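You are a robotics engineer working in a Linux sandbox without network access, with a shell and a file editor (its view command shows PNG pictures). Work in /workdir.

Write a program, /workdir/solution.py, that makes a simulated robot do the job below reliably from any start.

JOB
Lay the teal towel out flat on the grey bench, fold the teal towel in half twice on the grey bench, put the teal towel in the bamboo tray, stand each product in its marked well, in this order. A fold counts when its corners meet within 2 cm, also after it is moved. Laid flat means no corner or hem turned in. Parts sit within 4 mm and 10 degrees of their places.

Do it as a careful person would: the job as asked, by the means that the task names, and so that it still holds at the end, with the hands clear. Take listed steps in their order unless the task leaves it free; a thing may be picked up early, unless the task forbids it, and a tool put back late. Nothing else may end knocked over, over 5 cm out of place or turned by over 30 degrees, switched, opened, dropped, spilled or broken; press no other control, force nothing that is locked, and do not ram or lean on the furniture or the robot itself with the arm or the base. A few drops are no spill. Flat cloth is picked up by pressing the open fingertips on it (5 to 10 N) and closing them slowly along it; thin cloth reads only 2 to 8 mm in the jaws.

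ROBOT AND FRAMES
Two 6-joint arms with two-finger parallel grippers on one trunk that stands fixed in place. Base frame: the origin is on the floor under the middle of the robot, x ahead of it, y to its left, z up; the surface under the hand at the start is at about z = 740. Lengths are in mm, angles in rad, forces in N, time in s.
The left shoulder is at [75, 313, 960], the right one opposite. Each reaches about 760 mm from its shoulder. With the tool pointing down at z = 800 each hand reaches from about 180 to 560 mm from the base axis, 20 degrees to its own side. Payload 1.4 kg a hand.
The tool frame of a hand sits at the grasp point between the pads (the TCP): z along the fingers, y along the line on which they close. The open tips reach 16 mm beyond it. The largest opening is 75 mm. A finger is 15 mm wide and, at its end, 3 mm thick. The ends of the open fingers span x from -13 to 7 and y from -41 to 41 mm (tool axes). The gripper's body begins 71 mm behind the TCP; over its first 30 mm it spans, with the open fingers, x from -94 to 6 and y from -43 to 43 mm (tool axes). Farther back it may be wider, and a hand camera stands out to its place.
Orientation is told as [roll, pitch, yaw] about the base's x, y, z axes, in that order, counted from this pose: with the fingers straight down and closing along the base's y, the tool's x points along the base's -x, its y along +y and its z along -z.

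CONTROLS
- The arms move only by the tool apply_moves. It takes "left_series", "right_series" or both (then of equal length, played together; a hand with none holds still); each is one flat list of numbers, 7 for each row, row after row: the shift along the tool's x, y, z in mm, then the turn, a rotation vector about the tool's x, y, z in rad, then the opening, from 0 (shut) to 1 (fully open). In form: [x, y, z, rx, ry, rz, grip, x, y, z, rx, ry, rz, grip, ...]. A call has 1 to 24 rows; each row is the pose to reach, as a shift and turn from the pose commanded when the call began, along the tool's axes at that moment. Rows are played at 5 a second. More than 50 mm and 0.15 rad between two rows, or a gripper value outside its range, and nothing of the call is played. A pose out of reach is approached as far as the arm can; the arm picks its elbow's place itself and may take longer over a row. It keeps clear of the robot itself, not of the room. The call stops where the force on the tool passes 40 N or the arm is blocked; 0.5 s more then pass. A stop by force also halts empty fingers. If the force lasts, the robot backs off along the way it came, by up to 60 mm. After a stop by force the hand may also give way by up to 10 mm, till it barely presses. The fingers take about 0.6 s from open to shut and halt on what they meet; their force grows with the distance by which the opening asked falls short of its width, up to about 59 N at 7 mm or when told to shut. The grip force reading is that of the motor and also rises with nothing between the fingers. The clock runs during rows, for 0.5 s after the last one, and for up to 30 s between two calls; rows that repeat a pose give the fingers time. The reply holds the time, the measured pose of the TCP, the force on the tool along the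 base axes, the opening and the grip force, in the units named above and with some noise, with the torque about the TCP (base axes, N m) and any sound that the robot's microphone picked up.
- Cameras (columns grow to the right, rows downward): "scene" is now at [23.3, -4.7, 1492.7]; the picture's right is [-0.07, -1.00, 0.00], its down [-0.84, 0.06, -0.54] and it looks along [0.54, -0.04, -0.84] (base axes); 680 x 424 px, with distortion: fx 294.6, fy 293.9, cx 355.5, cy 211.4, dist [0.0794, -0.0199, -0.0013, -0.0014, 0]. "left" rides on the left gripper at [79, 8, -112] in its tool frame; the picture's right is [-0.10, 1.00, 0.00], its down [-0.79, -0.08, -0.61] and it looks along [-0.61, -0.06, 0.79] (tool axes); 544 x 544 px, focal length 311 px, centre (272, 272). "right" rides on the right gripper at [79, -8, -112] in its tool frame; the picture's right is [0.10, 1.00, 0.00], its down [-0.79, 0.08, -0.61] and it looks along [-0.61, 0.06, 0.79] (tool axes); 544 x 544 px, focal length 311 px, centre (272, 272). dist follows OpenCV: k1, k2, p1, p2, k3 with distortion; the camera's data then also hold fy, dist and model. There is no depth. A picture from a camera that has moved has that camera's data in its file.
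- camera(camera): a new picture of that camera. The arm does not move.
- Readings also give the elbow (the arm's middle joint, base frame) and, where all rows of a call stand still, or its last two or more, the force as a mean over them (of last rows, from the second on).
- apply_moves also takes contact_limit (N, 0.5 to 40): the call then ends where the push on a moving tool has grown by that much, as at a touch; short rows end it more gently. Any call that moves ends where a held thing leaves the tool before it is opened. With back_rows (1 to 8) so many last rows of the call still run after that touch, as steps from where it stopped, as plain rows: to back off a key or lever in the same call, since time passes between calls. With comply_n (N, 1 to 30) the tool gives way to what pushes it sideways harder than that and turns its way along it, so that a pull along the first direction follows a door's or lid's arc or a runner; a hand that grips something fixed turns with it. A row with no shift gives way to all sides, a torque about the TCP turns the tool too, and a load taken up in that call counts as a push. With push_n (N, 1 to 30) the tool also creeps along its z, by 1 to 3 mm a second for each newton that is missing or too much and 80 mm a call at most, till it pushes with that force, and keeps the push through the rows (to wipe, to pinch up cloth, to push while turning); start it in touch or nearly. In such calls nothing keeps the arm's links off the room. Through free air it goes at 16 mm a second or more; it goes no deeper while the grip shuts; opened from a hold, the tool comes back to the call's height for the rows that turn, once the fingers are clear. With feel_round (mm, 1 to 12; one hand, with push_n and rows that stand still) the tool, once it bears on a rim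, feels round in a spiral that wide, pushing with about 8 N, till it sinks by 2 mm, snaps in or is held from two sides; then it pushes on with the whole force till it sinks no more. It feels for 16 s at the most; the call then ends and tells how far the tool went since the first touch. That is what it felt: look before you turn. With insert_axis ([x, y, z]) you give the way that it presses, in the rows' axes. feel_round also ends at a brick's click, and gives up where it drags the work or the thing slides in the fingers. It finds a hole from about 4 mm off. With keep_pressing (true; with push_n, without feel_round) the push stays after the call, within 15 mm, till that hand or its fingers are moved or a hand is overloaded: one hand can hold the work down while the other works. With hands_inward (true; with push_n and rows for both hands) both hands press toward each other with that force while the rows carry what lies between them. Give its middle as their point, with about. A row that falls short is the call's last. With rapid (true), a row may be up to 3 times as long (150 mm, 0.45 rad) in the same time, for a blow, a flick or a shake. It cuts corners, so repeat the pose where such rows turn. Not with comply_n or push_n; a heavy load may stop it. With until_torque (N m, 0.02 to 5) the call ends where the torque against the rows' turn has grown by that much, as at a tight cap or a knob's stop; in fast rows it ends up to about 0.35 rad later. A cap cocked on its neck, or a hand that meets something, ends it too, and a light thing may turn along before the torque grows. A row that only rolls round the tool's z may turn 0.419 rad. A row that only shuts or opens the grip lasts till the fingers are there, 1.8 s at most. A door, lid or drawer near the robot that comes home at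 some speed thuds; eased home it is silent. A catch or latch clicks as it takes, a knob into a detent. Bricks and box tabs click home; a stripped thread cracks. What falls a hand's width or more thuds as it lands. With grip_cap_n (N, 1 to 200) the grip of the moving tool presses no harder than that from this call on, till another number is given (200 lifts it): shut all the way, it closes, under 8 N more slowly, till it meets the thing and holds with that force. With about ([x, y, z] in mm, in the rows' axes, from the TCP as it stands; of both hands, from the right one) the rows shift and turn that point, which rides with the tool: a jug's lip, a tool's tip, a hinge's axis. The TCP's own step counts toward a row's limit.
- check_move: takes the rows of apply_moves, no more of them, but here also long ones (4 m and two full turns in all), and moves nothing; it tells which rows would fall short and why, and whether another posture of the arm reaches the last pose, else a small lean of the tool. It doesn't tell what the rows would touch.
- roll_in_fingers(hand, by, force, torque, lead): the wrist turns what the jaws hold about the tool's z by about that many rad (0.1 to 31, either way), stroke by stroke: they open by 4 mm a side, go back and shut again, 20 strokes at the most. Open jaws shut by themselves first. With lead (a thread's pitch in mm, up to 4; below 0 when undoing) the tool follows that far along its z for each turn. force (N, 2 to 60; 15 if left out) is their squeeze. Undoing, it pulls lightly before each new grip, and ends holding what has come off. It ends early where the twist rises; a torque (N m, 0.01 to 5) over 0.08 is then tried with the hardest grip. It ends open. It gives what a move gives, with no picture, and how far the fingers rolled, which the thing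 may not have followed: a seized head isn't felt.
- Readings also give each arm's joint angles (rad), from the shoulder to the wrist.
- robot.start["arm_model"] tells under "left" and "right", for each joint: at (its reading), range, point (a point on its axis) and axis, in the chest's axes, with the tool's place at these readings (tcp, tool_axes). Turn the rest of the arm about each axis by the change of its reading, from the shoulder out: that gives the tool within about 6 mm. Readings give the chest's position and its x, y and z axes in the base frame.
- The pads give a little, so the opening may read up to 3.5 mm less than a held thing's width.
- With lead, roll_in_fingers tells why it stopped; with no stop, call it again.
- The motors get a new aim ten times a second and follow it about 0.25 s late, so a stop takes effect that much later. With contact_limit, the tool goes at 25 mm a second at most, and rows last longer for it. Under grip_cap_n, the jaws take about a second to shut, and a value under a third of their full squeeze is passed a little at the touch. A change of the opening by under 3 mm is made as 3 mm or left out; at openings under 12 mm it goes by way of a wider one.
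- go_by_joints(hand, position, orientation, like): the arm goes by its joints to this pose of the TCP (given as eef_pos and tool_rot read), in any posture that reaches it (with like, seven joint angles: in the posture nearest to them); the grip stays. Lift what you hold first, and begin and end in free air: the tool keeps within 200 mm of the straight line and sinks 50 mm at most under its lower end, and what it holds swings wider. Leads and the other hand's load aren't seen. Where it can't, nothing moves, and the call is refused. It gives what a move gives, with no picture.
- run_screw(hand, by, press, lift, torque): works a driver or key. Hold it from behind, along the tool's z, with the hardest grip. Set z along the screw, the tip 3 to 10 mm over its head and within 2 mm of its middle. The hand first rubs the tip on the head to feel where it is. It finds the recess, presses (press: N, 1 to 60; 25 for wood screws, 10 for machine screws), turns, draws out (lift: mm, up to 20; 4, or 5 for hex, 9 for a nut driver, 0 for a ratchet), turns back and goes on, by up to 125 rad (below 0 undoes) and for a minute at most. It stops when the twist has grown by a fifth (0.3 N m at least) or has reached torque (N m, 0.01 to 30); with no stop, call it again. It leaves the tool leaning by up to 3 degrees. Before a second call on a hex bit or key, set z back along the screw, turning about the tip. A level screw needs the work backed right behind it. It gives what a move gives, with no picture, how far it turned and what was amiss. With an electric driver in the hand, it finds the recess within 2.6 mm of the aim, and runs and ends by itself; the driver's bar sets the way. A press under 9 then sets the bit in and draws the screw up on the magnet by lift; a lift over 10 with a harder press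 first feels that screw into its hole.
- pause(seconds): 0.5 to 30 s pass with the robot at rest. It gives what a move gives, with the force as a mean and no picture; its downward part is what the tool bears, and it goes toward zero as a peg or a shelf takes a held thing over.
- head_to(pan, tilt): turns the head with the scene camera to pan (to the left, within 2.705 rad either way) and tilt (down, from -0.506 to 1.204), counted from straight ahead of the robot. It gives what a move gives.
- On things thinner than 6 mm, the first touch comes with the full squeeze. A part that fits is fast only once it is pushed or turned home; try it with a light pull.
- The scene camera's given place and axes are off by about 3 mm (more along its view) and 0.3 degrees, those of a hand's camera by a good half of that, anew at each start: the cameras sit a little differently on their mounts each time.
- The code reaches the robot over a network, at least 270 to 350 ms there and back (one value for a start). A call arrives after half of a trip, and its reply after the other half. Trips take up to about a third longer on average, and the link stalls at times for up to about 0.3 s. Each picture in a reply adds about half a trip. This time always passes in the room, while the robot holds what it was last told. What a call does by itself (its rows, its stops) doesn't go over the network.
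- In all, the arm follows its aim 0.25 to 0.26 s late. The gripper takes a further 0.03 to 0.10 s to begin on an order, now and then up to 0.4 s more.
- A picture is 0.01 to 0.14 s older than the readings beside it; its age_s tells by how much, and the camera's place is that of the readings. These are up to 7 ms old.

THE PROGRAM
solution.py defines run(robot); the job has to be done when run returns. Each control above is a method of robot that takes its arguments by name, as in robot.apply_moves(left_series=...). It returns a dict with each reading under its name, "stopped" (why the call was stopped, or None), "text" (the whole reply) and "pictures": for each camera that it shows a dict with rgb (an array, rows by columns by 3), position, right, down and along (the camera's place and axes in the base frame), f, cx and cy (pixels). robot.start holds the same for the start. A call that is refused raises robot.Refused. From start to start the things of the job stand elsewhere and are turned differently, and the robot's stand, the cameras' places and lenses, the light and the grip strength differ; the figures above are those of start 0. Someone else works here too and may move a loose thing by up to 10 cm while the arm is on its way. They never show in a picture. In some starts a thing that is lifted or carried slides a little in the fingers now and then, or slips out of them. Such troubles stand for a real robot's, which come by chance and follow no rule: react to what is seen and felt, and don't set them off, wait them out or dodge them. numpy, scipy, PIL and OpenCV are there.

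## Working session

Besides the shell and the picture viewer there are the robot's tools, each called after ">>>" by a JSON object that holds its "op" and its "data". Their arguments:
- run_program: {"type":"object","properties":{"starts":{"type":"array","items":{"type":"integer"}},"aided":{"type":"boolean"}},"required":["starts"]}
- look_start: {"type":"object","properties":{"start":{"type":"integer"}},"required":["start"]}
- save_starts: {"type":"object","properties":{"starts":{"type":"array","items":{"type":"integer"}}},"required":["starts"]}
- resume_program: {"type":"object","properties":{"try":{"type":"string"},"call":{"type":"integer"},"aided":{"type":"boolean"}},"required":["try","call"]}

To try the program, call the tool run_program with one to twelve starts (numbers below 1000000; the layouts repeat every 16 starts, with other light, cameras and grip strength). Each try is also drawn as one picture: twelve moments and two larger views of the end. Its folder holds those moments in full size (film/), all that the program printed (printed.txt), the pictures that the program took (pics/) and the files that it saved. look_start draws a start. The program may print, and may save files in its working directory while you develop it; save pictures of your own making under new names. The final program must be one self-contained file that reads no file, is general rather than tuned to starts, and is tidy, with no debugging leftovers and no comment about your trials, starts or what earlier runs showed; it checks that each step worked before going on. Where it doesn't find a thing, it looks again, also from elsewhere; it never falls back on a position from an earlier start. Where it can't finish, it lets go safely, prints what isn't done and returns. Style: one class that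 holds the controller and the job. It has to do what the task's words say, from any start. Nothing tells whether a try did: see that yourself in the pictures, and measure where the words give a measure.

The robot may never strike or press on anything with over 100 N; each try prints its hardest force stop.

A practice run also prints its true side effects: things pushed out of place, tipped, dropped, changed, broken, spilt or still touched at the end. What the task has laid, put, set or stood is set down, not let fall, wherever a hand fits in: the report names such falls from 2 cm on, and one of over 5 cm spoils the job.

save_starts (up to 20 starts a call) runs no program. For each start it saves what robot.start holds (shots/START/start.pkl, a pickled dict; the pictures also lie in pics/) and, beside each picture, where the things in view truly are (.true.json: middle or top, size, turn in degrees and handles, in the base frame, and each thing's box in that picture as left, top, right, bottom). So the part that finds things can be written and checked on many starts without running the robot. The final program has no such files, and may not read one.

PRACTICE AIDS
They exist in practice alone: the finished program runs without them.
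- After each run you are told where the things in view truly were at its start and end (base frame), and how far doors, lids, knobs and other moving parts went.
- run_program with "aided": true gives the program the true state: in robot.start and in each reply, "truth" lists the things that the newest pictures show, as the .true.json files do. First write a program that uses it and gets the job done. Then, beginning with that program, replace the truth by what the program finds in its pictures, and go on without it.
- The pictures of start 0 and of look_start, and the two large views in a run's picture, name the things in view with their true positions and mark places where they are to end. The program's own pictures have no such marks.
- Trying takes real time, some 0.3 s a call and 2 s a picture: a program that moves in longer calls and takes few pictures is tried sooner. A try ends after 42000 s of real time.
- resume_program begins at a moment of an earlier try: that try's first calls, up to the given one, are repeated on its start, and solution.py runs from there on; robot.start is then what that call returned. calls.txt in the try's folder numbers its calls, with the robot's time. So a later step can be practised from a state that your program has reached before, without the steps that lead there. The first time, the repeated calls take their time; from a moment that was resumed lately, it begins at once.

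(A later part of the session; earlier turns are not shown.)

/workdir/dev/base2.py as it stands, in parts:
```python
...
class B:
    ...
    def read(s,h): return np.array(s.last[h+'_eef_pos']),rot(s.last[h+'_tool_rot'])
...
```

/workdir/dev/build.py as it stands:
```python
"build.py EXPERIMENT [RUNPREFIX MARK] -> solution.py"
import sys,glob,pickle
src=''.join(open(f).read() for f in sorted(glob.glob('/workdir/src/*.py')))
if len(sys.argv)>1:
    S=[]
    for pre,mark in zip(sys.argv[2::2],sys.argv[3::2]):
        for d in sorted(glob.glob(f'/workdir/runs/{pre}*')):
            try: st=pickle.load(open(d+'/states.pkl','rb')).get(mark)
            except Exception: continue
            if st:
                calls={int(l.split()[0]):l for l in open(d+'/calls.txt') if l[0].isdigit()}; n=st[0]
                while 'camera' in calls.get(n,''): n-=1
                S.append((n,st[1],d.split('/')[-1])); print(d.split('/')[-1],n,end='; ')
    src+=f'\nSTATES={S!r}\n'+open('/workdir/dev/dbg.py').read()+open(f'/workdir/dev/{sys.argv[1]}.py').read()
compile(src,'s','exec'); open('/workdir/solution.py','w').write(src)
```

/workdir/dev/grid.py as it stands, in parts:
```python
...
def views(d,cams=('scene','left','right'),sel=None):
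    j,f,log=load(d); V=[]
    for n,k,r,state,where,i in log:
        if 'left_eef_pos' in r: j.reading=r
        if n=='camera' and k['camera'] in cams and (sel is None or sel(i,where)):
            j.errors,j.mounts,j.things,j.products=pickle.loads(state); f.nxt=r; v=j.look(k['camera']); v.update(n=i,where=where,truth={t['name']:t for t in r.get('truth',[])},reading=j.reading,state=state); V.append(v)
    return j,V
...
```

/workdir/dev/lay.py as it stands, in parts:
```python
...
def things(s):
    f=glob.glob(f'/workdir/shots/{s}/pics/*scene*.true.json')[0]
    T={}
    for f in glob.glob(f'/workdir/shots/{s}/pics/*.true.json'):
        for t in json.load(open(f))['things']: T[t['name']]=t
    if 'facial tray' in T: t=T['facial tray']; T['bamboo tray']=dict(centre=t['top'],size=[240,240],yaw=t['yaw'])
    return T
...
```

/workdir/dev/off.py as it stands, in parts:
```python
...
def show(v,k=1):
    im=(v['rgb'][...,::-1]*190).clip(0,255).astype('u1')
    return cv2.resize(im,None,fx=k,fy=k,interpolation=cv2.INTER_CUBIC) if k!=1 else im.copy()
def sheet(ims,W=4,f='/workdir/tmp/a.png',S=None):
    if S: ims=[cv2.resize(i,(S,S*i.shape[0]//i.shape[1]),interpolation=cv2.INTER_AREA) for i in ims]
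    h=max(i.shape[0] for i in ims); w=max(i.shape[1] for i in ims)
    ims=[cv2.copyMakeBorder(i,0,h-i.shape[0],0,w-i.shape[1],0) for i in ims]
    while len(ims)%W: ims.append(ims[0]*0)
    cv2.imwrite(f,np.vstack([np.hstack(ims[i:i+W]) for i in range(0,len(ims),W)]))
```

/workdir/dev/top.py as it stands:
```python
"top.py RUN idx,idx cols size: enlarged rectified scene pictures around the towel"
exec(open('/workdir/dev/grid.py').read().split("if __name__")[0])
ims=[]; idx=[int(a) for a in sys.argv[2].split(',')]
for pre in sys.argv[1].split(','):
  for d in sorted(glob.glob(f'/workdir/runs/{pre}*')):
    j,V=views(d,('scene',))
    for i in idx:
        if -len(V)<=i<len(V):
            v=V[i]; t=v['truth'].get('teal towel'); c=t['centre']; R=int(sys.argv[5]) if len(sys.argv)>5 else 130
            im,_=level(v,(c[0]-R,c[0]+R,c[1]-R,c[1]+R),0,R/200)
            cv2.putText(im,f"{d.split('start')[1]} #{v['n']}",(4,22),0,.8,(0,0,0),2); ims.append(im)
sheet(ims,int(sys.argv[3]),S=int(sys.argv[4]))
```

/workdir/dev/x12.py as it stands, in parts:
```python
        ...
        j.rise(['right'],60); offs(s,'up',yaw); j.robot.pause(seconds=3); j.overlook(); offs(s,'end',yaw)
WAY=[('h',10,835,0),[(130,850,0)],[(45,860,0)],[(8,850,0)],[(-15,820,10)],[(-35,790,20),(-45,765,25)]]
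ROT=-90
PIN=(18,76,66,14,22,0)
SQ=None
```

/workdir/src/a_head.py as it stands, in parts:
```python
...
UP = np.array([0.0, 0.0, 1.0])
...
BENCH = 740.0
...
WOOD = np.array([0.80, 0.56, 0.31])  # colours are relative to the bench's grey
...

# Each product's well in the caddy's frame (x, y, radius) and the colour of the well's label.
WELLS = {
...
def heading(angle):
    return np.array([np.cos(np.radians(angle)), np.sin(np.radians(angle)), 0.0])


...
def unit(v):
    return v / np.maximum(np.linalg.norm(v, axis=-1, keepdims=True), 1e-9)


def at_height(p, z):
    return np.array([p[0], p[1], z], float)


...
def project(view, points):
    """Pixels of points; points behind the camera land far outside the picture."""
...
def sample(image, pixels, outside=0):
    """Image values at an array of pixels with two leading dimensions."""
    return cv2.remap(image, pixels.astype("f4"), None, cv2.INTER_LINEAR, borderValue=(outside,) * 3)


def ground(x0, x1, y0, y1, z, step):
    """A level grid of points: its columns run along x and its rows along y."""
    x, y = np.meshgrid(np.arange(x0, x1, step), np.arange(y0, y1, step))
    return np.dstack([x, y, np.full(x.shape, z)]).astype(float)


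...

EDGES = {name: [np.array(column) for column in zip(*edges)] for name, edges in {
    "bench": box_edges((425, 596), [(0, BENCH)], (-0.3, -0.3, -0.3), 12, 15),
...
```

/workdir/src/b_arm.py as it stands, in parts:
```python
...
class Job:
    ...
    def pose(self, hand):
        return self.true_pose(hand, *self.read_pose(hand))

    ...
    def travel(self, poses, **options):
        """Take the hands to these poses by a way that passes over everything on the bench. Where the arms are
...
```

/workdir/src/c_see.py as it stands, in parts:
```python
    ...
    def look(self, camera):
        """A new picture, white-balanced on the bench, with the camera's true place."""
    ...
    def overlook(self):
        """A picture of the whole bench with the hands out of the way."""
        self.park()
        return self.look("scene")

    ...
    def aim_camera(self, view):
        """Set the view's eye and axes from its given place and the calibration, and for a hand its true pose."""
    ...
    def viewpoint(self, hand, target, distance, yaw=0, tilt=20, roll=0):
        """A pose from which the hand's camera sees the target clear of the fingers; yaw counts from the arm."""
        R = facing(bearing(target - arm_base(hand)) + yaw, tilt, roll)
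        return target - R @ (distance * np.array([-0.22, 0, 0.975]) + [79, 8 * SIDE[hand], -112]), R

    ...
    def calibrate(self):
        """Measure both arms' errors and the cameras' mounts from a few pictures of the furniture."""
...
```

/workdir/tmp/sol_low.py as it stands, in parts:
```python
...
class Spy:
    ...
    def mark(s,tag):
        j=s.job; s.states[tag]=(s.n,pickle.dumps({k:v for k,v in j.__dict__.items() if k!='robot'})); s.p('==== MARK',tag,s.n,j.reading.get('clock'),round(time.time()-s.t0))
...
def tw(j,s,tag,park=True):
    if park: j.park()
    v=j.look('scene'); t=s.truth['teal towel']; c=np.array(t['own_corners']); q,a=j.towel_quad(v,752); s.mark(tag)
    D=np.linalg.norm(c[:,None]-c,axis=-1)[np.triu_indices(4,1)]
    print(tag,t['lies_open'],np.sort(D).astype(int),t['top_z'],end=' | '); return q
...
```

>>> {"op": "resume_program", "data": {"try": "046_start52", "call": 104, "aided": true}}

```text
start 52: the program ran to its end; ended at 318 s after 25 calls; force stops 0; side effects: none; picture: runs/054_start52/film.png
truly, at the start (base frame, mm): teal towel middle [404.0, 1.0, 758.0], its own corners [[280.0, -23.0, 743.0], [403.0, -98.0, 743.0], [526.0, -28.0, 743.0], [370.0, 110.0, 743.0]], 35% lying open; grey bench top [600.0, -55.0, 740.0], turned -90.0 degrees; facial caddy middle [647.0, 181.0, 750.0], turned 169.0 degrees; small cleanser bottle middle [468.0, 219.0, 792.0], turned -97.0 degrees; small toner bottle middle [460.0, 152.0, 788.0], turned -97.0 degrees; small serum bottle middle [477.0, 287.0, 781.0], turned -97.0 degrees; small mask jar middle [392.0, 160.0, 769.0], turned -97.0 degrees; small cream jar middle [409.0, 295.0, 768.0], turned -97.0 degrees; small eye gel vial middle [401.0, 228.0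, 776.0], turned -97.0 degrees; goods board middle [435.0, 224.0, 744.0], turned -97.0 degrees; bamboo tray middle [365.0, -434.0, 751.0], turned -77.0 degrees
truly, at the end (base frame, mm): teal towel middle [348.0, -398.0, 758.0], its own corners [[267.0, -356.0, 766.0], [260.0, -333.0, 755.0], [254.0, -343.0, 754.0], [258.0, -346.0, 748.0]], 26% lying open; grey bench top [600.0, -55.0, 740.0], turned -90.0 degrees; facial tray top [348.0, -402.0, 745.0], turned -78.0 degrees; facial caddy middle [647.0, 181.0, 750.0], turned 169.0 degrees; small cleanser bottle middle [468.0, 219.0, 792.0], turned -97.0 degrees; small toner bottle middle [460.0, 152.0, 788.0], turned -97.0 degrees; small serum bottle middle [477.0, 287.0, 781.0], turned -97.0 degrees; small mask jar middle [392.0, 160.0, 769.0], turned -97.0 degrees; small cream jar middle [409.0, 295.0, 768.0], turned -97.0 degrees; small eye gel vial middle [401.0, 228.0, 776.0], turned -97.0 degrees; bamboo tray middle [348.0, -402.0, 751.0], turned -78.0 degrees; goods board middle [435.0, 224.0, 744.0], turned -97.0 degrees
start [[-6,8],[0,16],[7,-1]] 18 | rise [[-6,8],[0,16],[6,-6]] 22 |  [[-6,8],[0,17],[6,-6]] 23 |  [[-3,4],[5,12],[7,-13]] 25 | end [[-3,3],[5,11],[7,-14]] 25 | 35 31
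push [[-3,3],[5,11],[6,-13]] 24 | push [[-3,3],[5,11],[6,-13]] 24 | push [[-3,3],[5,11],[6,-13]] 24 | up [[-3,4],[5,12],[7,-12]] 24 | end [[-3,4],[5,12],[7,-12]] 24 |
```

```bash
cd /workdir && python3 dev/top.py 054 -2,-1 2 400 130; tail -8 runs/054*/out.txt | cut -c1-150
```

```text
121 300.4 press/_run_code r tips [ 379.6 -462.3  778.6] err [-0.5  0.1  0.6] [ 0.1 -0.1  0.2] F [5.5, -4.1, -1.8] gap 75.0
122 302.0 press/_run_code r tips [ 381.  -464.1  760.3] err [ 0.4 -1.6  5.3] [-0.  -0.4  0.1] F [-1.4, -0.4, 3.0] gap 75.0
123 304.4 carry/_run_code r tips [ 367.8 -445.3  760.1] err [ 15.2 -11.9   5. ] [-2.3 -3.4 -0.1] F [1.2, -4.2, 4.4] gap 75.0
124 306.1 carry/_run_code r tips [ 361.6 -432.2  759.2] err [ 12.  -10.6   4.2] [-1.8 -2.6 -0.2] F [1.4, -3.5, 1.8] gap 75.0
125 307.8 carry/_run_code r tips [ 357.2 -420.2  759. ] err [ 10.3 -10.4   4. ] [-1.7 -2.2 -0.3] F [1.2, -2.7, 2.6] gap 75.0
126 309.2 carry/rise r tips [ 355.3 -419.5  815.7] err [-1.8  0.8 -3.3] [-0.3  0.3 -0.1] F [0.0, -1.3, -2.5] gap 75.0
128 317.1 carry/travel/park r tips [ 259.7 -470.4  941.7] err [-0.3 -0.4 -2.3] [0.1 0.2 0.1] F [1.5, -0.1, 0.0] gap 75.0
129 cam scene look/overlook/_run_code [[267, -356, 766], [260, -333, 755], [254, -343, 754], [258, -346, 748]] 779.0 0.26
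```

View /workdir/tmp/a.png

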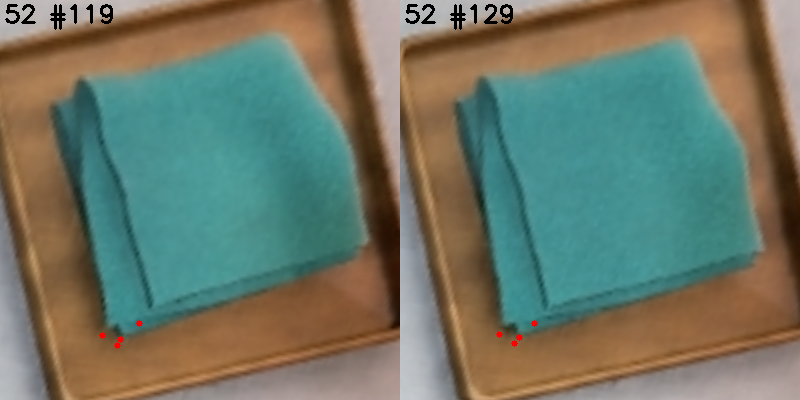

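```bash
cd /workdir && python3 - <<'E'
p='dev/x12.py'; s=open(p).read()
s=s[:s.index('WAY=')]+"WAY=[('h',10,835,0),[(130,850,0)],[(45,860,0)],[(8,850,0)],[(-15,820,10)],[(-35,790,20),(-45,765,25)]]\nROT=-90\nPIN=(18,76,66,14,22,0)\nSQ=None\n"
open(p,'w').write(s)
E
python3 dev/build.py x12 046 rot >/dev/null
```

```text
(no output)
```

>>> {"op": "resume_program", "data": {"try": "046_start52", "call": 104, "aided": true}}

```text
start 52: the program ran to its end; ended at 316 s after 24 calls; force stops 0; side effects: none; picture: runs/055_start52/film.png
truly, at the start (base frame, mm): teal towel middle [404.0, 1.0, 758.0], its own corners [[280.0, -23.0, 743.0], [403.0, -98.0, 743.0], [526.0, -28.0, 743.0], [370.0, 110.0, 743.0]], 35% lying open; grey bench top [600.0, -55.0, 740.0], turned -90.0 degrees; facial caddy middle [647.0, 181.0, 750.0], turned 169.0 degrees; small cleanser bottle middle [468.0, 219.0, 792.0], turned -97.0 degrees; small toner bottle middle [460.0, 152.0, 788.0], turned -97.0 degrees; small serum bottle middle [477.0, 287.0, 781.0], turned -97.0 degrees; small mask jar middle [392.0, 160.0, 769.0], turned -97.0 degrees; small cream jar middle [409.0, 295.0, 768.0], turned -97.0 degrees; small eye gel vial middle [401.0, 228.0, 776.0], turned -97.0 degrees; goods board middle [435.0, 224.0, 744.0], turned -97.0 degrees; bamboo tray middle [365.0, -434.0, 751.0], turned -77.0 degrees
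truly, at the end (base frame, mm): teal towel middle [377.0, -440.0, 758.0], its own corners [[440.0, -368.0, 766.0], [455.0, -357.0, 754.0], [448.0, -358.0, 750.0], [433.0, -362.0, 748.0]], 28% lying open; grey bench top [600.0, -55.0, 740.0], turned -90.0 degrees; facial tray top [365.0, -434.0, 745.0], turned -77.0 degrees; facial caddy middle [647.0, 181.0, 750.0], turned 169.0 degrees; small cleanser bottle middle [468.0, 219.0, 792.0], turned -97.0 degrees; small toner bottle middle [460.0, 152.0, 788.0], turned -97.0 degrees; small serum bottle middle [477.0, 287.0, 781.0], turned -97.0 degrees; small mask jar middle [392.0, 160.0, 769.0], turned -97.0 degrees; small cream jar middle [409.0, 295.0, 768.0], turned -97.0 degrees; small eye gel vial middle [401.0, 228.0, 776.0], turned -97.0 degrees; bamboo tray middle [365.0, -434.0, 751.0], turned -77.0 degrees; goods board middle [435.0, 224.0, 744.0], turned -97.0 degrees
start [[-6,8],[0,16],[7,-1]] 18 | rot [[8,5],[17,-1],[0,-9]] 18 | rise [[9,4],[17,-4],[-3,-10]] 20 |  [[10,5],[18,-1],[-2,3]] 20 |  [[10,5],[18,1],[-1,17]] 24 |  [[17,-2],[25,16],[7,22]] 29 |  [[16,-2],[24,1],[6,7]] 23 |  [[16,-1],[24,2],[7,-2]] 24 |  [[16,1],[22,-1],[5,-7]] 22 | end [[16,1],[23,0],[5,-7]] 22 |
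```

```bash
cd /workdir && cat > dev/x13.py <<'E'
def main(j,s):
    s.p('cal',j.calibrate().round(2).tolist(),j.things); j.overlook(); s.mark('cal')
    b=np.array(s.truth['goods board']['centre']); b[2]=775; c=at_height(j.things['caddy'],760)
    for t,d,yaw,tilt in ((b,300,0,-10),(b,260,0,25),(b,260,70,20),(b,260,-70,20),(b+[0,60,0],200,0,45),(c,250,0,45)):
        j.travel({'left':j.viewpoint('left',t,d,yaw,tilt)}); j.look('left')
    for k,t in s.truth.items():
        if 'small' in k: s.p(t)
E
python3 dev/build.py x13; cat start0/pics/000_left.true.json | head -c 600
```

```text
cat: start0/pics/000_left.true.json: No such file or directory
```

>>> {"op": "run_program", "data": {"starts": [55,58,61], "aided": true}}

```text
start 55: the program ran to its end; ended at 54 s after 25 calls; force stops 0; side effects: none; picture: runs/056_start55/film.png
truly, at the start (base frame, mm): teal towel middle [404.0, 1.0, 758.0], its own corners [[280.0, -23.0, 743.0], [403.0, -98.0, 743.0], [526.0, -28.0, 743.0], [370.0, 110.0, 743.0]], 35% lying open; grey bench top [600.0, -55.0, 740.0], turned -90.0 degrees; facial tray top [343.0, -437.0, 745.0], turned -107.0 degrees; facial caddy middle [676.0, 226.0, 750.0], turned -130.0 degrees; small cleanser bottle middle [477.0, 212.0, 792.0], turned -97.0 degrees; small toner bottle middle [470.0, 144.0, 788.0], turned -97.0 degrees; small serum bottle middle [494.0, 355.0, 773.0], turned -131.0 degrees; small mask jar middle [402.0, 152.0, 769.0], turned -97.0 degrees; small cream jar middle [418.0, 287.0, 768.0], turned -97.0 degrees; small eye gel vial middle [410.0, 219.0, 776.0], turned -97.0 degrees; goods board middle [444.0, 216.0, 744.0], turned -97.0 degrees
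truly, at the end (base frame, mm): teal towel middle [404.0, 1.0, 758.0], its own corners [[280.0, -23.0, 743.0], [403.0, -98.0, 743.0], [526.0, -28.0, 743.0], [370.0, 110.0, 743.0]], 35% lying open; grey bench top [600.0, -55.0, 740.0], turned -90.0 degrees; facial tray top [343.0, -437.0, 745.0], turned -107.0 degrees; facial caddy middle [676.0, 226.0, 750.0], turned -130.0 degrees; small cleanser bottle middle [477.0, 212.0, 792.0], turned -97.0 degrees; small toner bottle middle [470.0, 144.0, 788.0], turned -97.0 degrees; small serum bottle middle [494.0, 355.0, 773.0], turned -131.0 degrees; small mask jar middle [402.0, 152.0, 769.0], turned -97.0 degrees; small cream jar middle [418.0, 287.0, 768.0], turned -97.0 degrees; small eye gel vial middle [410.0, 219.0, 776.0], turned -97.0 degrees; goods board middle [444.0, 216.0, 744.0], turned -97.0 degrees; bamboo tray middle [343.0, -437.0, 751.0], turned -107.0 degrees

start 58: the program ran to its end; ended at 52 s after 25 calls; force stops 0; side effects: none; picture: runs/056_start58/film.png
truly, at the start (base frame, mm): teal towel middle [404.0, 1.0, 758.0], its own corners [[280.0, -23.0, 743.0], [403.0, -98.0, 743.0], [526.0, -28.0, 743.0], [370.0, 110.0, 743.0]], 35% lying open; grey bench top [600.0, -55.0, 740.0], turned -90.0 degrees; facial tray top [419.0, -454.0, 745.0], turned -70.0 degrees; facial caddy middle [663.0, 120.0, 750.0], turned -77.0 degrees; small cleanser bottle middle [473.0, 244.0, 792.0], turned -85.0 degrees; small toner bottle middle [478.0, 176.0, 788.0], turned -85.0 degrees; small serum bottle middle [452.0, 385.0, 752.0], turned -176.0 degrees; small mask jar middle [411.0, 170.0, 769.0], turned -85.0 degrees; small cream jar middle [399.0, 306.0, 768.0],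 turned -85.0 degrees; small eye gel vial middle [405.0, 238.0, 776.0], turned -85.0 degrees; goods board middle [439.0, 241.0, 744.0], turned -85.0 degrees
truly, at the end (base frame, mm): teal towel middle [404.0, 1.0, 758.0], its own corners [[280.0, -23.0, 743.0], [403.0, -98.0, 743.0], [526.0, -28.0, 743.0], [370.0, 110.0, 743.0]], 35% lying open; grey bench top [600.0, -55.0, 740.0], turned -90.0 degrees; facial tray top [419.0, -454.0, 745.0], turned -70.0 degrees; facial caddy middle [663.0, 120.0, 750.0], turned -77.0 degrees; small cleanser bottle middle [473.0, 244.0, 792.0], turned -85.0 degrees; small toner bottle middle [478.0, 176.0, 788.0], turned -85.0 degrees; small serum bottle middle [452.0, 385.0, 752.0], turned -176.0 degrees; small mask jar middle [411.0, 170.0, 769.0], turned -85.0 degrees; small cream jar middle [399.0, 306.0, 768.0], turned -85.0 degrees; small eye gel vial middle [405.0, 238.0, 776.0], turned -85.0 degrees; goods board middle [439.0, 241.0, 744.0], turned -85.0 degrees; bamboo tray middle [419.0, -454.0, 751.0], turned -70.0 degrees

start 61: the program ran to its end; ended at 53 s after 25 calls; force stops 0; side effects: none; picture: runs/056_start61/film.png
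truly, at the start (base frame, mm): teal towel middle [404.0, 101.0, 758.0], its own corners [[280.0, 77.0, 743.0], [403.0, 2.0, 743.0], [526.0, 72.0, 743.0], [370.0, 210.0, 743.0]], 35% lying open; grey bench top [600.0, 45.0, 740.0], turned -90.0 degrees; facial tray top [360.0, -261.0, 745.0], turned -110.0 degrees; facial caddy middle [668.0, 263.0, 750.0], turned 71.0 degrees; small cleanser bottle middle [466.0, 339.0, 792.0], turned -94.0 degrees; small toner bottle middle [461.0, 271.0, 788.0], turned -94.0 degrees; small serum bottle middle [471.0, 407.0, 781.0], turned -94.0 degrees; small mask jar middle [393.0, 276.0, 769.0], turned -94.0 degrees; small cream jar middle [373.0, 459.0, 764.0], turned 179.0 degrees; small eye gel vial middle [398.0, 344.0, 776.0], turned -94.0 degrees; goods board middle [432.0, 341.0, 744.0], turned -94.0 degrees; bamboo tray middle [360.0, -261.0, 751.0], turned -110.0 degrees
truly, at the end (base frame, mm): teal towel middle [404.0, 101.0, 758.0], its own corners [[280.0, 77.0, 743.0], [403.0, 2.0, 743.0], [526.0, 72.0, 743.0], [370.0, 210.0, 743.0]], 35% lying open; grey bench top [600.0, 45.0, 740.0], turned -90.0 degrees; facial tray top [360.0, -261.0, 745.0], turned -110.0 degrees; facial caddy middle [668.0, 263.0, 750.0], turned 71.0 degrees; small cleanser bottle middle [466.0, 339.0, 792.0], turned -94.0 degrees; small toner bottle middle [461.0, 271.0, 788.0], turned -94.0 degrees; small serum bottle middle [471.0, 407.0, 781.0], turned -94.0 degrees; small mask jar middle [393.0, 276.0, 769.0], turned -94.0 degrees; small cream jar middle [373.0, 459.0, 764.0], turned 179.0 degrees; small eye gel vial middle [398.0, 344.0, 776.0], turned -94.0 degrees; goods board middle [432.0, 341.0, 744.0], turned -94.0 degrees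; bamboo tray middle [360.0, -261.0, 751.0], turned -110.0 degrees
```

```bash
cd /workdir && python3 - <<'E'
exec(open('dev/grid.py').read().split("if __name__")[0])
ims=[]
for d,k in (('58',(0,1,2)),('61',(1,3,4))):
    j,V=views(glob.glob(f'runs/056_start{d}')[0],('left',))
    ims+=[show(V[3+i]) for i in k]
sheet(ims,3)
E
```

```text
(no output)
```

View /workdir/tmp/a.png

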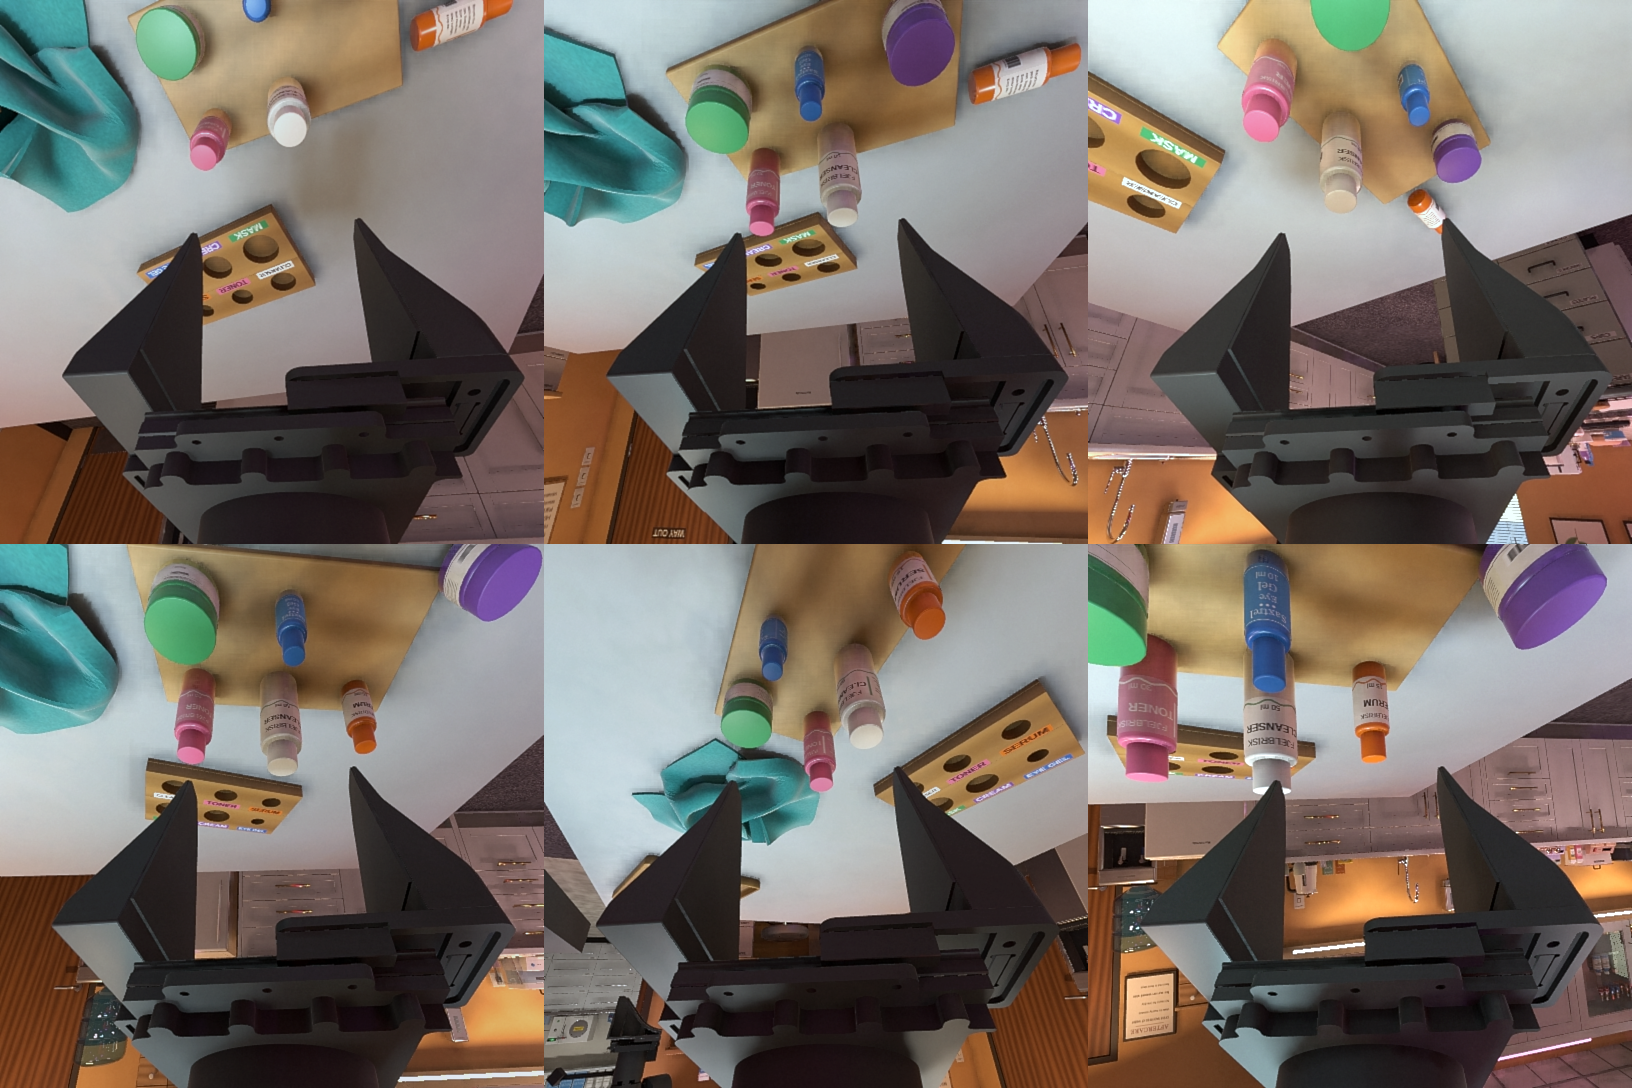

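```bash
cd /workdir && python3 - <<'E'
exec(open('dev/grid.py').read().split("if __name__")[0])
ims=[]
for d,k in (('55',4),('61',1)):
    j,V=views(glob.glob(f'runs/056_start{d}')[0],('left',))
    T={}; [T.update(v['truth']) for v in V]
    print(j.things['caddy'],T['facial caddy']['centre'])
    for name,t in T.items():
        if 'small' not in name: continue
        c=np.array(t['centre']); h=t['size'][2]
        def score(v):
            px=project(v,np.array([c-h/2*UP,c+h/2*UP])); ok=(px>25).all() and (px<500).all() and px[:,1].max()<260
            return ok*np.linalg.norm(px[0]-px[1])
        v=max(V[3:],key=score) if d=='55' else V[3+k]
        side=unit(np.cross(UP,c-v['eye'])); s,z=np.meshgrid(np.arange(-32,32,.25),np.arange(105,-15,-.25))
        g=at_height(c,c[2]-h/2)+s[...,None]*side+z[...,None]*UP
        im=(sample(v['rgb'],project(v,g))[...,::-1]*190).clip(0,255).astype('u1')
        for a in range(-30,31,10): cv2.line(im,(int((a+32)*4),0),(int((a+32)*4),8),(0,0,0))
        for a in range(0,100,10): cv2.line(im,(0,int((105-a)*4)),(10,int((105-a)*4)),(0,0,0)); cv2.putText(im,str(a),(12,int((105-a)*4)+4),0,.4,(0,0,0))
        r=t['size'][0]/2; cv2.rectangle(im,(int((32-r)*4),int((105-h)*4)),(int((32+r)*4),420),(0,0,255),1)
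        e=unit(v['eye']-c); cv2.putText(im,f"el{np.degrees(np.arcsin(e[2])):.0f}",(100,470),0,.5,(0,0,0))
        ims.append(im)
sheet(ims,6)
E
grep cream runs/056_start61/out.txt; grep serum runs/056_start58/out.txt
```

```text
[677.89 221.07 230.25] [676.0, 226.0, 750.0]
[661.95 262.08  71.19] [668.0, 263.0, 750.0]
{'name': 'small cream jar', 'centre': [373.0, 459.0, 764.0], 'size': [36.0, 36.0, 40.0], 'yaw': 179.0, 'tilt': 18, 'foot_top_z': [738.0, 791.0]}
{'name': 'small serum bottle', 'centre': [452.0, 385.0, 752.0], 'size': [24.0, 24.0, 66.0], 'yaw': -176.0, 'tilt': 90, 'foot_top_z': [735.0, 769.0]}
```

View /workdir/tmp/a.png

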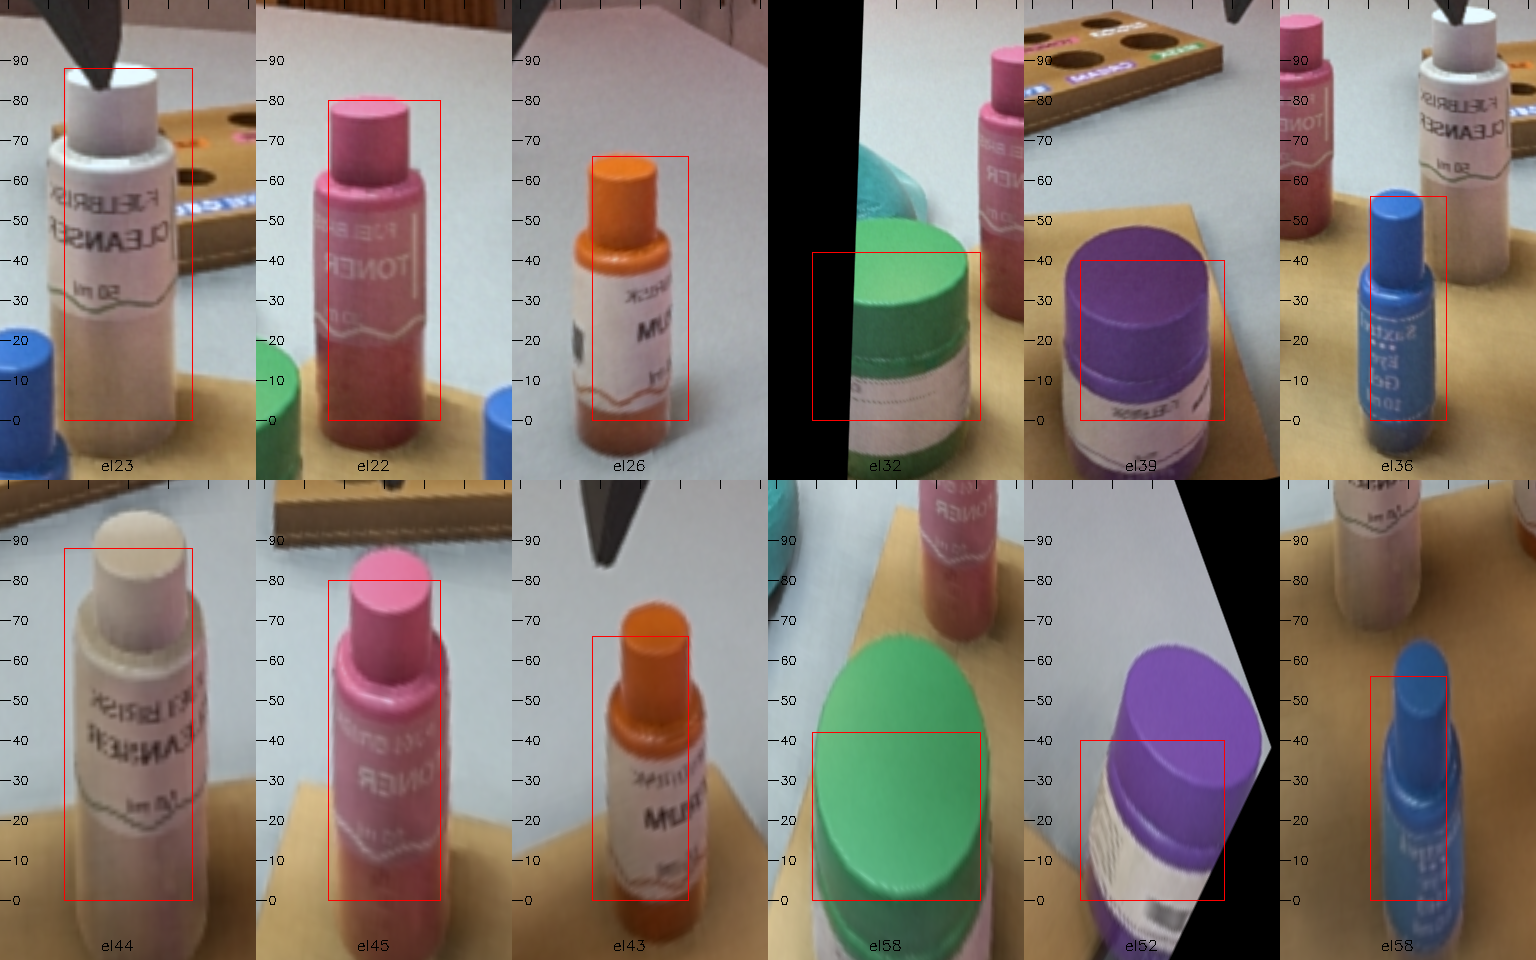

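```bash
cd /workdir && python3 - <<'E'
exec(open('dev/grid.py').read().split("if __name__")[0])
import collections
C=collections.defaultdict(list)
for d in glob.glob('runs/056*')+glob.glob('runs/04[456]*'):
    j,V=views(d,('left','scene'),lambda i,w:i<26 and ('calibrate' in w or 'overlook' in w or d[5:8]=='056'))
    st=pickle.loads(V[-1]['state'])
    for v in V:
        j.errors,j.mounts,j.things,_=st; j.aim_camera(v)
        for name,t in v['truth'].items():
            if 'small' not in name or t['tilt']: continue
            px=project(v,np.array([[np.array(t['centre'])+(t['size'][2]/2-4)*UP]]))
            if sample(v['clear'],px)[0,0]>.99: C[name,v['camera']].append(sample(v['rgb'],px)[0,0])
for k in sorted(C):
    c=np.array(C[k]); l=np.log(c+.06); l-=l.mean(1,keepdims=True); m=np.median(l,0)
    print(k,len(c),np.median(c,0),m,np.percentile(np.linalg.norm(l-m,axis=1),[50,75,90]))
for c in (WOOD,WOOD/2): l=np.log(c+.06); print(l-l.mean())
E
```

```text
('small cleanser bottle', 'left') 22 [1.1  1.02 0.93] [ 0.05  0.02 -0.06] [0.07 0.08 0.13]
('small cleanser bottle', 'scene') 69 [1.28 1.28 1.26] [ 0.01  0.01 -0.02] [0.01 0.02 0.03]
('small cream jar', 'left') 8 [0.54 0.37 0.66] [ 0.07 -0.31  0.23] [0.06 0.08 0.11]
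('small cream jar', 'scene') 64 [0.68 0.45 0.95] [ 0.01 -0.35  0.34] [0.01 0.02 0.02]
('small eye gel vial', 'left') 14 [0.33 0.53 0.77] [-0.44  0.01  0.43] [0.08 0.11 0.21]
('small eye gel vial', 'scene') 69 [0.38 0.61 0.96] [-0.43 -0.01  0.44] [0.04 0.09 0.11]
('small mask jar', 'left') 14 [0.55 1.03 0.71] [-0.24  0.3  -0.03] [0.08 0.1  0.1 ]
('small mask jar', 'scene') 69 [0.39 0.89 0.57] [-0.37  0.39 -0.02] [0.02 0.02 0.03]
('small serum bottle', 'left') 9 [1.01 0.49 0.16] [ 0.72  0.08 -0.79] [0.08 0.13 0.15]
('small serum bottle', 'scene') 61 [1.14 0.61 0.24] [ 0.65  0.08 -0.73] [0.04 0.07 0.1 ]
('small toner bottle', 'left') 23 [1.2  0.68 0.87] [ 0.28 -0.25 -0.03] [0.03 0.05 0.08]
('small toner bottle', 'scene') 69 [1.24 0.65 0.85] [ 0.32 -0.28 -0.04] [0.02 0.03 0.04]
[ 0.39  0.06 -0.45]
[ 0.35  0.05 -0.41]
```

```bash
cd /workdir && python3 - <<'E'
p='src/a_head.py'; s=open(p).read()
s=s.replace('''# Each product's well in''','''# Each product's radius and height, the radius of its cap and the cap's colour.
SHAPES = {
    "cleanser": (16, 88, 11.2, (1.15, 1.10, 1.05)),
    "toner": (14, 80, 9.8, (1.15, 0.60, 0.80)),
    "serum": (12, 66, 8.4, (1.00, 0.48, 0.16)),
    "mask": (21, 42, 20.7, (0.42, 0.90, 0.58)),
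    "cream": (18, 40, 17.7, (0.60, 0.38, 0.80)),
    "eye gel": (9.5, 56, 6.6, (0.33, 0.53, 0.85)),
}

# Each product's well in''')
s=s.replace('''EDGES = {name''','''def product_model(name):
    """A product as seen from the side, with x across, y towards the camera and z along its axis from its middle:
    points on its edges, the edges' directions, the end face that each needs in view, and points in its cap."""
    radius, height, cap, _ = SHAPES[name]
    top = height / 2
    edges = [((side * (radius if z < top - 21 else cap), 0, z), UP, 0)
             for side in (-1, 1) for z in np.r_[np.linspace(5 - top, top - 24, 5), top - 13, top - 5]]
    for angle in range(15, 360, 30):
        edges.append((cap * heading(angle) + top * UP, heading(angle + 90), angle > 180))
    for angle in range(30, 360, 60):
        edges.append(((radius - 0.7) * heading(angle) - top * UP, heading(angle + 90), -(angle > 180)))
    inside = [(x * cap, y * cap, top + z) for x, y, z in ((0, 0.3, -2), (-0.6, 0, -4), (0.6, 0, -4), (0, 1, -8))]
    return *(np.array(column, float) for column in zip(*edges)), np.array(inside)


def chroma(rgb):
    log = np.log(np.asarray(rgb, "f4") + 0.06)
    return log - log.mean(-1, keepdims=True)


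EDGES = {name''')
open(p,'w').write(s)
E
cat > src/d_wares.py <<'E'

    # -------------------------------------------------------------- seeing the products
    # A product's pose is six numbers: its middle, and its axis from foot to cap.

    def likeness(self, view, name, blur):
        """A map of the view's edges (by their doubled angle) and of how much it has the colour of a product's cap."""
        if blur not in view:
            smooth = cv2.GaussianBlur(np.log(view["rgb"] + 0.1).astype("f4"), (0, 0), 0.8)
            smooth = smooth + chroma(view["rgb"] ) * 0 + (smooth - smooth.mean(2, keepdims=True))
            gx, gy = (cv2.Sobel(smooth, -1, i, 1 - i) / 8 for i in (1, 0))
            tensor = np.dstack([(gx * gx - gy * gy).sum(2), (2 * gx * gy).sum(2)])
            tensor /= (np.linalg.norm(tensor, axis=2, keepdims=True) + 0.02 ** 2) ** 0.8
            view[blur] = cv2.GaussianBlur(tensor * cv2.erode(view["clear"], None)[..., None], (0, 0), blur)
        off = np.linalg.norm(chroma(view["rgb"]) - chroma(SHAPES[name][3]), axis=2)
        colour = view["clear"] * (view["rgb"].max(2) > 0.3) / (1 + (off / 0.2) ** 4)
        return np.dstack([view[blur], cv2.GaussianBlur(colour, (0, 0), blur)]).astype("f4")

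    def product_scores(self, view, likeness, name, poses):
        """How well a view bears out each of these poses of a product."""
        points, directions, faces, inside = product_model(name)
        middles, axes = poses[:, :3], unit(poses[:, 3:])
        towards = unit(view["eye"] - middles)
        across = unit(np.cross(towards, axes))
        frames = np.stack([across, np.cross(axes, across), axes], 1)
        pixels, ahead, within = (project(view, middles[:, None] + own @ frames)
                                 for own in (points, points + 0.5 * directions, inside))
        dx, dy = np.moveaxis(ahead - pixels, -1, 0)
        length = np.hypot(dx, dy) + 1e-6
        edges = sample(likeness, pixels)
        strength = (edges[..., 0] * (dy * dy - dx * dx) - edges[..., 1] * 2 * dx * dy) / length ** 2
        weights = length * (faces * (towards * axes).sum(1, keepdims=True) >= 0)
        return (strength * weights).sum(1) / weights.sum(1) * (0.1 + sample(likeness, within)[..., 2].mean(1))

    def fit_product(self, views, name, poses, freedom, spreads):
        """From these first guesses, the product's pose that fits the views best, and its score in each view. The
        rows of freedom are the ways in which the pose may change; spreads are the sizes of the changes to try."""
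        chance = np.random.default_rng(0)
        for spread in spreads:
            maps = [self.likeness(view, name, max(0.5, spread * (0.3 if view["camera"] == "scene" else 0.9)))
                    for view in views]
            for _ in range(3):
                scores = np.array([np.concatenate([self.product_scores(view, likeness, name, part) for part in
                                                   np.array_split(poses, 1 + len(poses) // 20000)])
                                   for view, likeness in zip(views, maps)])
                order = np.argsort(-scores.sum(0))
                best, score = poses[order[0]], scores[:, order[0]]
                cells = np.round(poses[order[:3000], :3] / (2 * spread))
                poses = poses[order[np.sort(np.unique(cells, axis=0, return_index=True)[1])[:int(6 + 10 * spread)]]]
                changes = chance.normal(0, spread, (len(poses) * 60, len(freedom))) @ freedom
                poses = np.r_[poses, np.tile(poses, (60, 1)) + changes * chance.uniform(0.2, 1, (len(changes), 1))]
        return np.r_[best[:3], unit(best[3:])], score

    def find_product(self, views, name):
        """Search the bench for a product that stands or lies; gives its pose and its score in each view."""
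        radius, height = SHAPES[name][:2]
        spots = ground(240, 800, -200, 600, 0, 5).reshape(-1, 3)
        guesses = []
        for middle, axes in ((BENCH + 6 + height / 2, [UP]), (BENCH + 3 + radius, map(heading, range(0, 360, 20)))):
            for axis in axes:
                guesses.append(np.c_[spots + middle * UP, np.tile(axis, (len(spots), 1))])
        guesses = np.concatenate(guesses)
        caps = guesses[:, :3] + (height / 2 - 4) * guesses[:, 3:]
        cues = np.array([sample(self.likeness(view, name, 4), project(view, caps.reshape(19, -1, 3))).reshape(-1, 3)
                         for view in views])
        cue = (cues[..., 2] * np.linalg.norm(cues[..., :2], axis=2) ** 0.5).sum(0)
        return self.fit_product(views, name, guesses[np.argsort(-cue)[:20000]], np.diag([1] * 3 + [0.04] * 3),
                                (4, 2.5, 1.2, 0.5))
E
cat > dev/pfind.py <<'E'
exec(open('/workdir/dev/grid.py').read().split("if __name__")[0])
def truth_of(V):
    T={}; [T.update(v['truth']) for v in V]
    return {n:next(t for k,t in T.items() if 'small '+n in k) for n in SHAPES},T
def draw(im,v,name,pose,col=(0,0,255)):
    pts,d,faces,ins=product_model(name); a=unit(pose[3:]); tw=unit(v['eye']-pose[:3]); ac=unit(np.cross(tw,a)); F=np.array([ac,np.cross(a,ac),a])
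    for q in project(v,pose[:3]+pts[faces*(tw@a)>=0]@F): cv2.circle(im,tuple((q*16).astype(int)),14,col,-1,cv2.LINE_AA,4)
if __name__=='__main__':
  ims=[]
  for d in sorted(glob.glob('/workdir/runs/056*')):
    j,V=views(d); P,T=truth_of(V); W=[V[7]]+[V[8+int(i)] for i in sys.argv[1].split(',') if i]; pics=[show(v) for v in W]
    off=j.things['caddy'][:2]-T['facial caddy']['centre'][:2]
    for n in SHAPES:
        t0=time.time(); p,sc=j.find_product(W,n); print(d[-2:],n,(p[:3]-P[n]['centre']-np.r_[off,0]).round(1),round(np.degrees(np.arccos(p[5]))),P[n]['tilt'],sc,round(time.time()-t0,1))
        for im,v in zip(pics,W): draw(im,v,n,p)
    ims+=[im[:300] for im in pics[1:]]
  if ims: sheet(ims,len(W)-1)
E
python3 dev/pfind.py 1,2,3
```

```text
55 cleanser [-4.8  4.1  3. ] 1 0 [0.11 0.27 0.33 0.33] 1.9
55 toner [-5.7  5.8  2.9] 1 0 [0.1  0.3  0.44 0.46] 1.3
55 serum [-1.6  3.3 -2.4] 2 0 [0.19 0.53 0.25 0.  ] 1.3
55 mask [-4.2  6.2  1. ] 1 0 [0.31 0.47 0.08 0.22] 1.2
55 cream [-2.2  3.5  4.7] 2 0 [0.45 0.33 0.39 0.16] 1.2
55 eye gel [-3.2  5.2  4.1] 1 0 [0.18 0.35 0.52 0.27] 1.2
58 cleanser [-1.  -0.2 -0.2] 1 0 [0.2  0.37 0.28 0.39] 1.8
58 toner [ 0.2 -0.5 -0.4] 1 0 [0.27 0.5  0.38 0.39] 1.2
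58 serum [-0.4 -0.6  1.7] 89 90 [0.06 0.48 0.03 0.  ] 1.2
58 mask [-0.8 -0.4  3.3] 4 0 [0.47 0.48 0.09 0.26] 1.2
58 cream [-0.6  0.2  0.5] 1 0 [0.46 0.48 0.38 0.19] 1.2
58 eye gel [-1.   0.1  0.4] 0 0 [0.33 0.58 0.5  0.27] 1.2
61 cleanser [1.7 3.8 1.2] 1 0 [0.3  0.27 0.4  0.35] 1.8
61 toner [1.3 3.5 2.2] 1 0 [0.39 0.4  0.49 0.42] 1.2
61 serum [ 1.6  3.8 -0.2] 2 0 [0.19 0.22 0.23 0.51] 1.2
61 mask [1.6 3.2 2.5] 2 0 [0.56 0.45 0.26 0.34] 1.2
61 cream [ 6.  12.3  4.7] 37 18 [0.53 0.41 0.17 0.  ] 1.2
61 eye gel [1.5 3.7 2. ] 1 0 [0.33 0.44 0.57 0.49] 1.2
```

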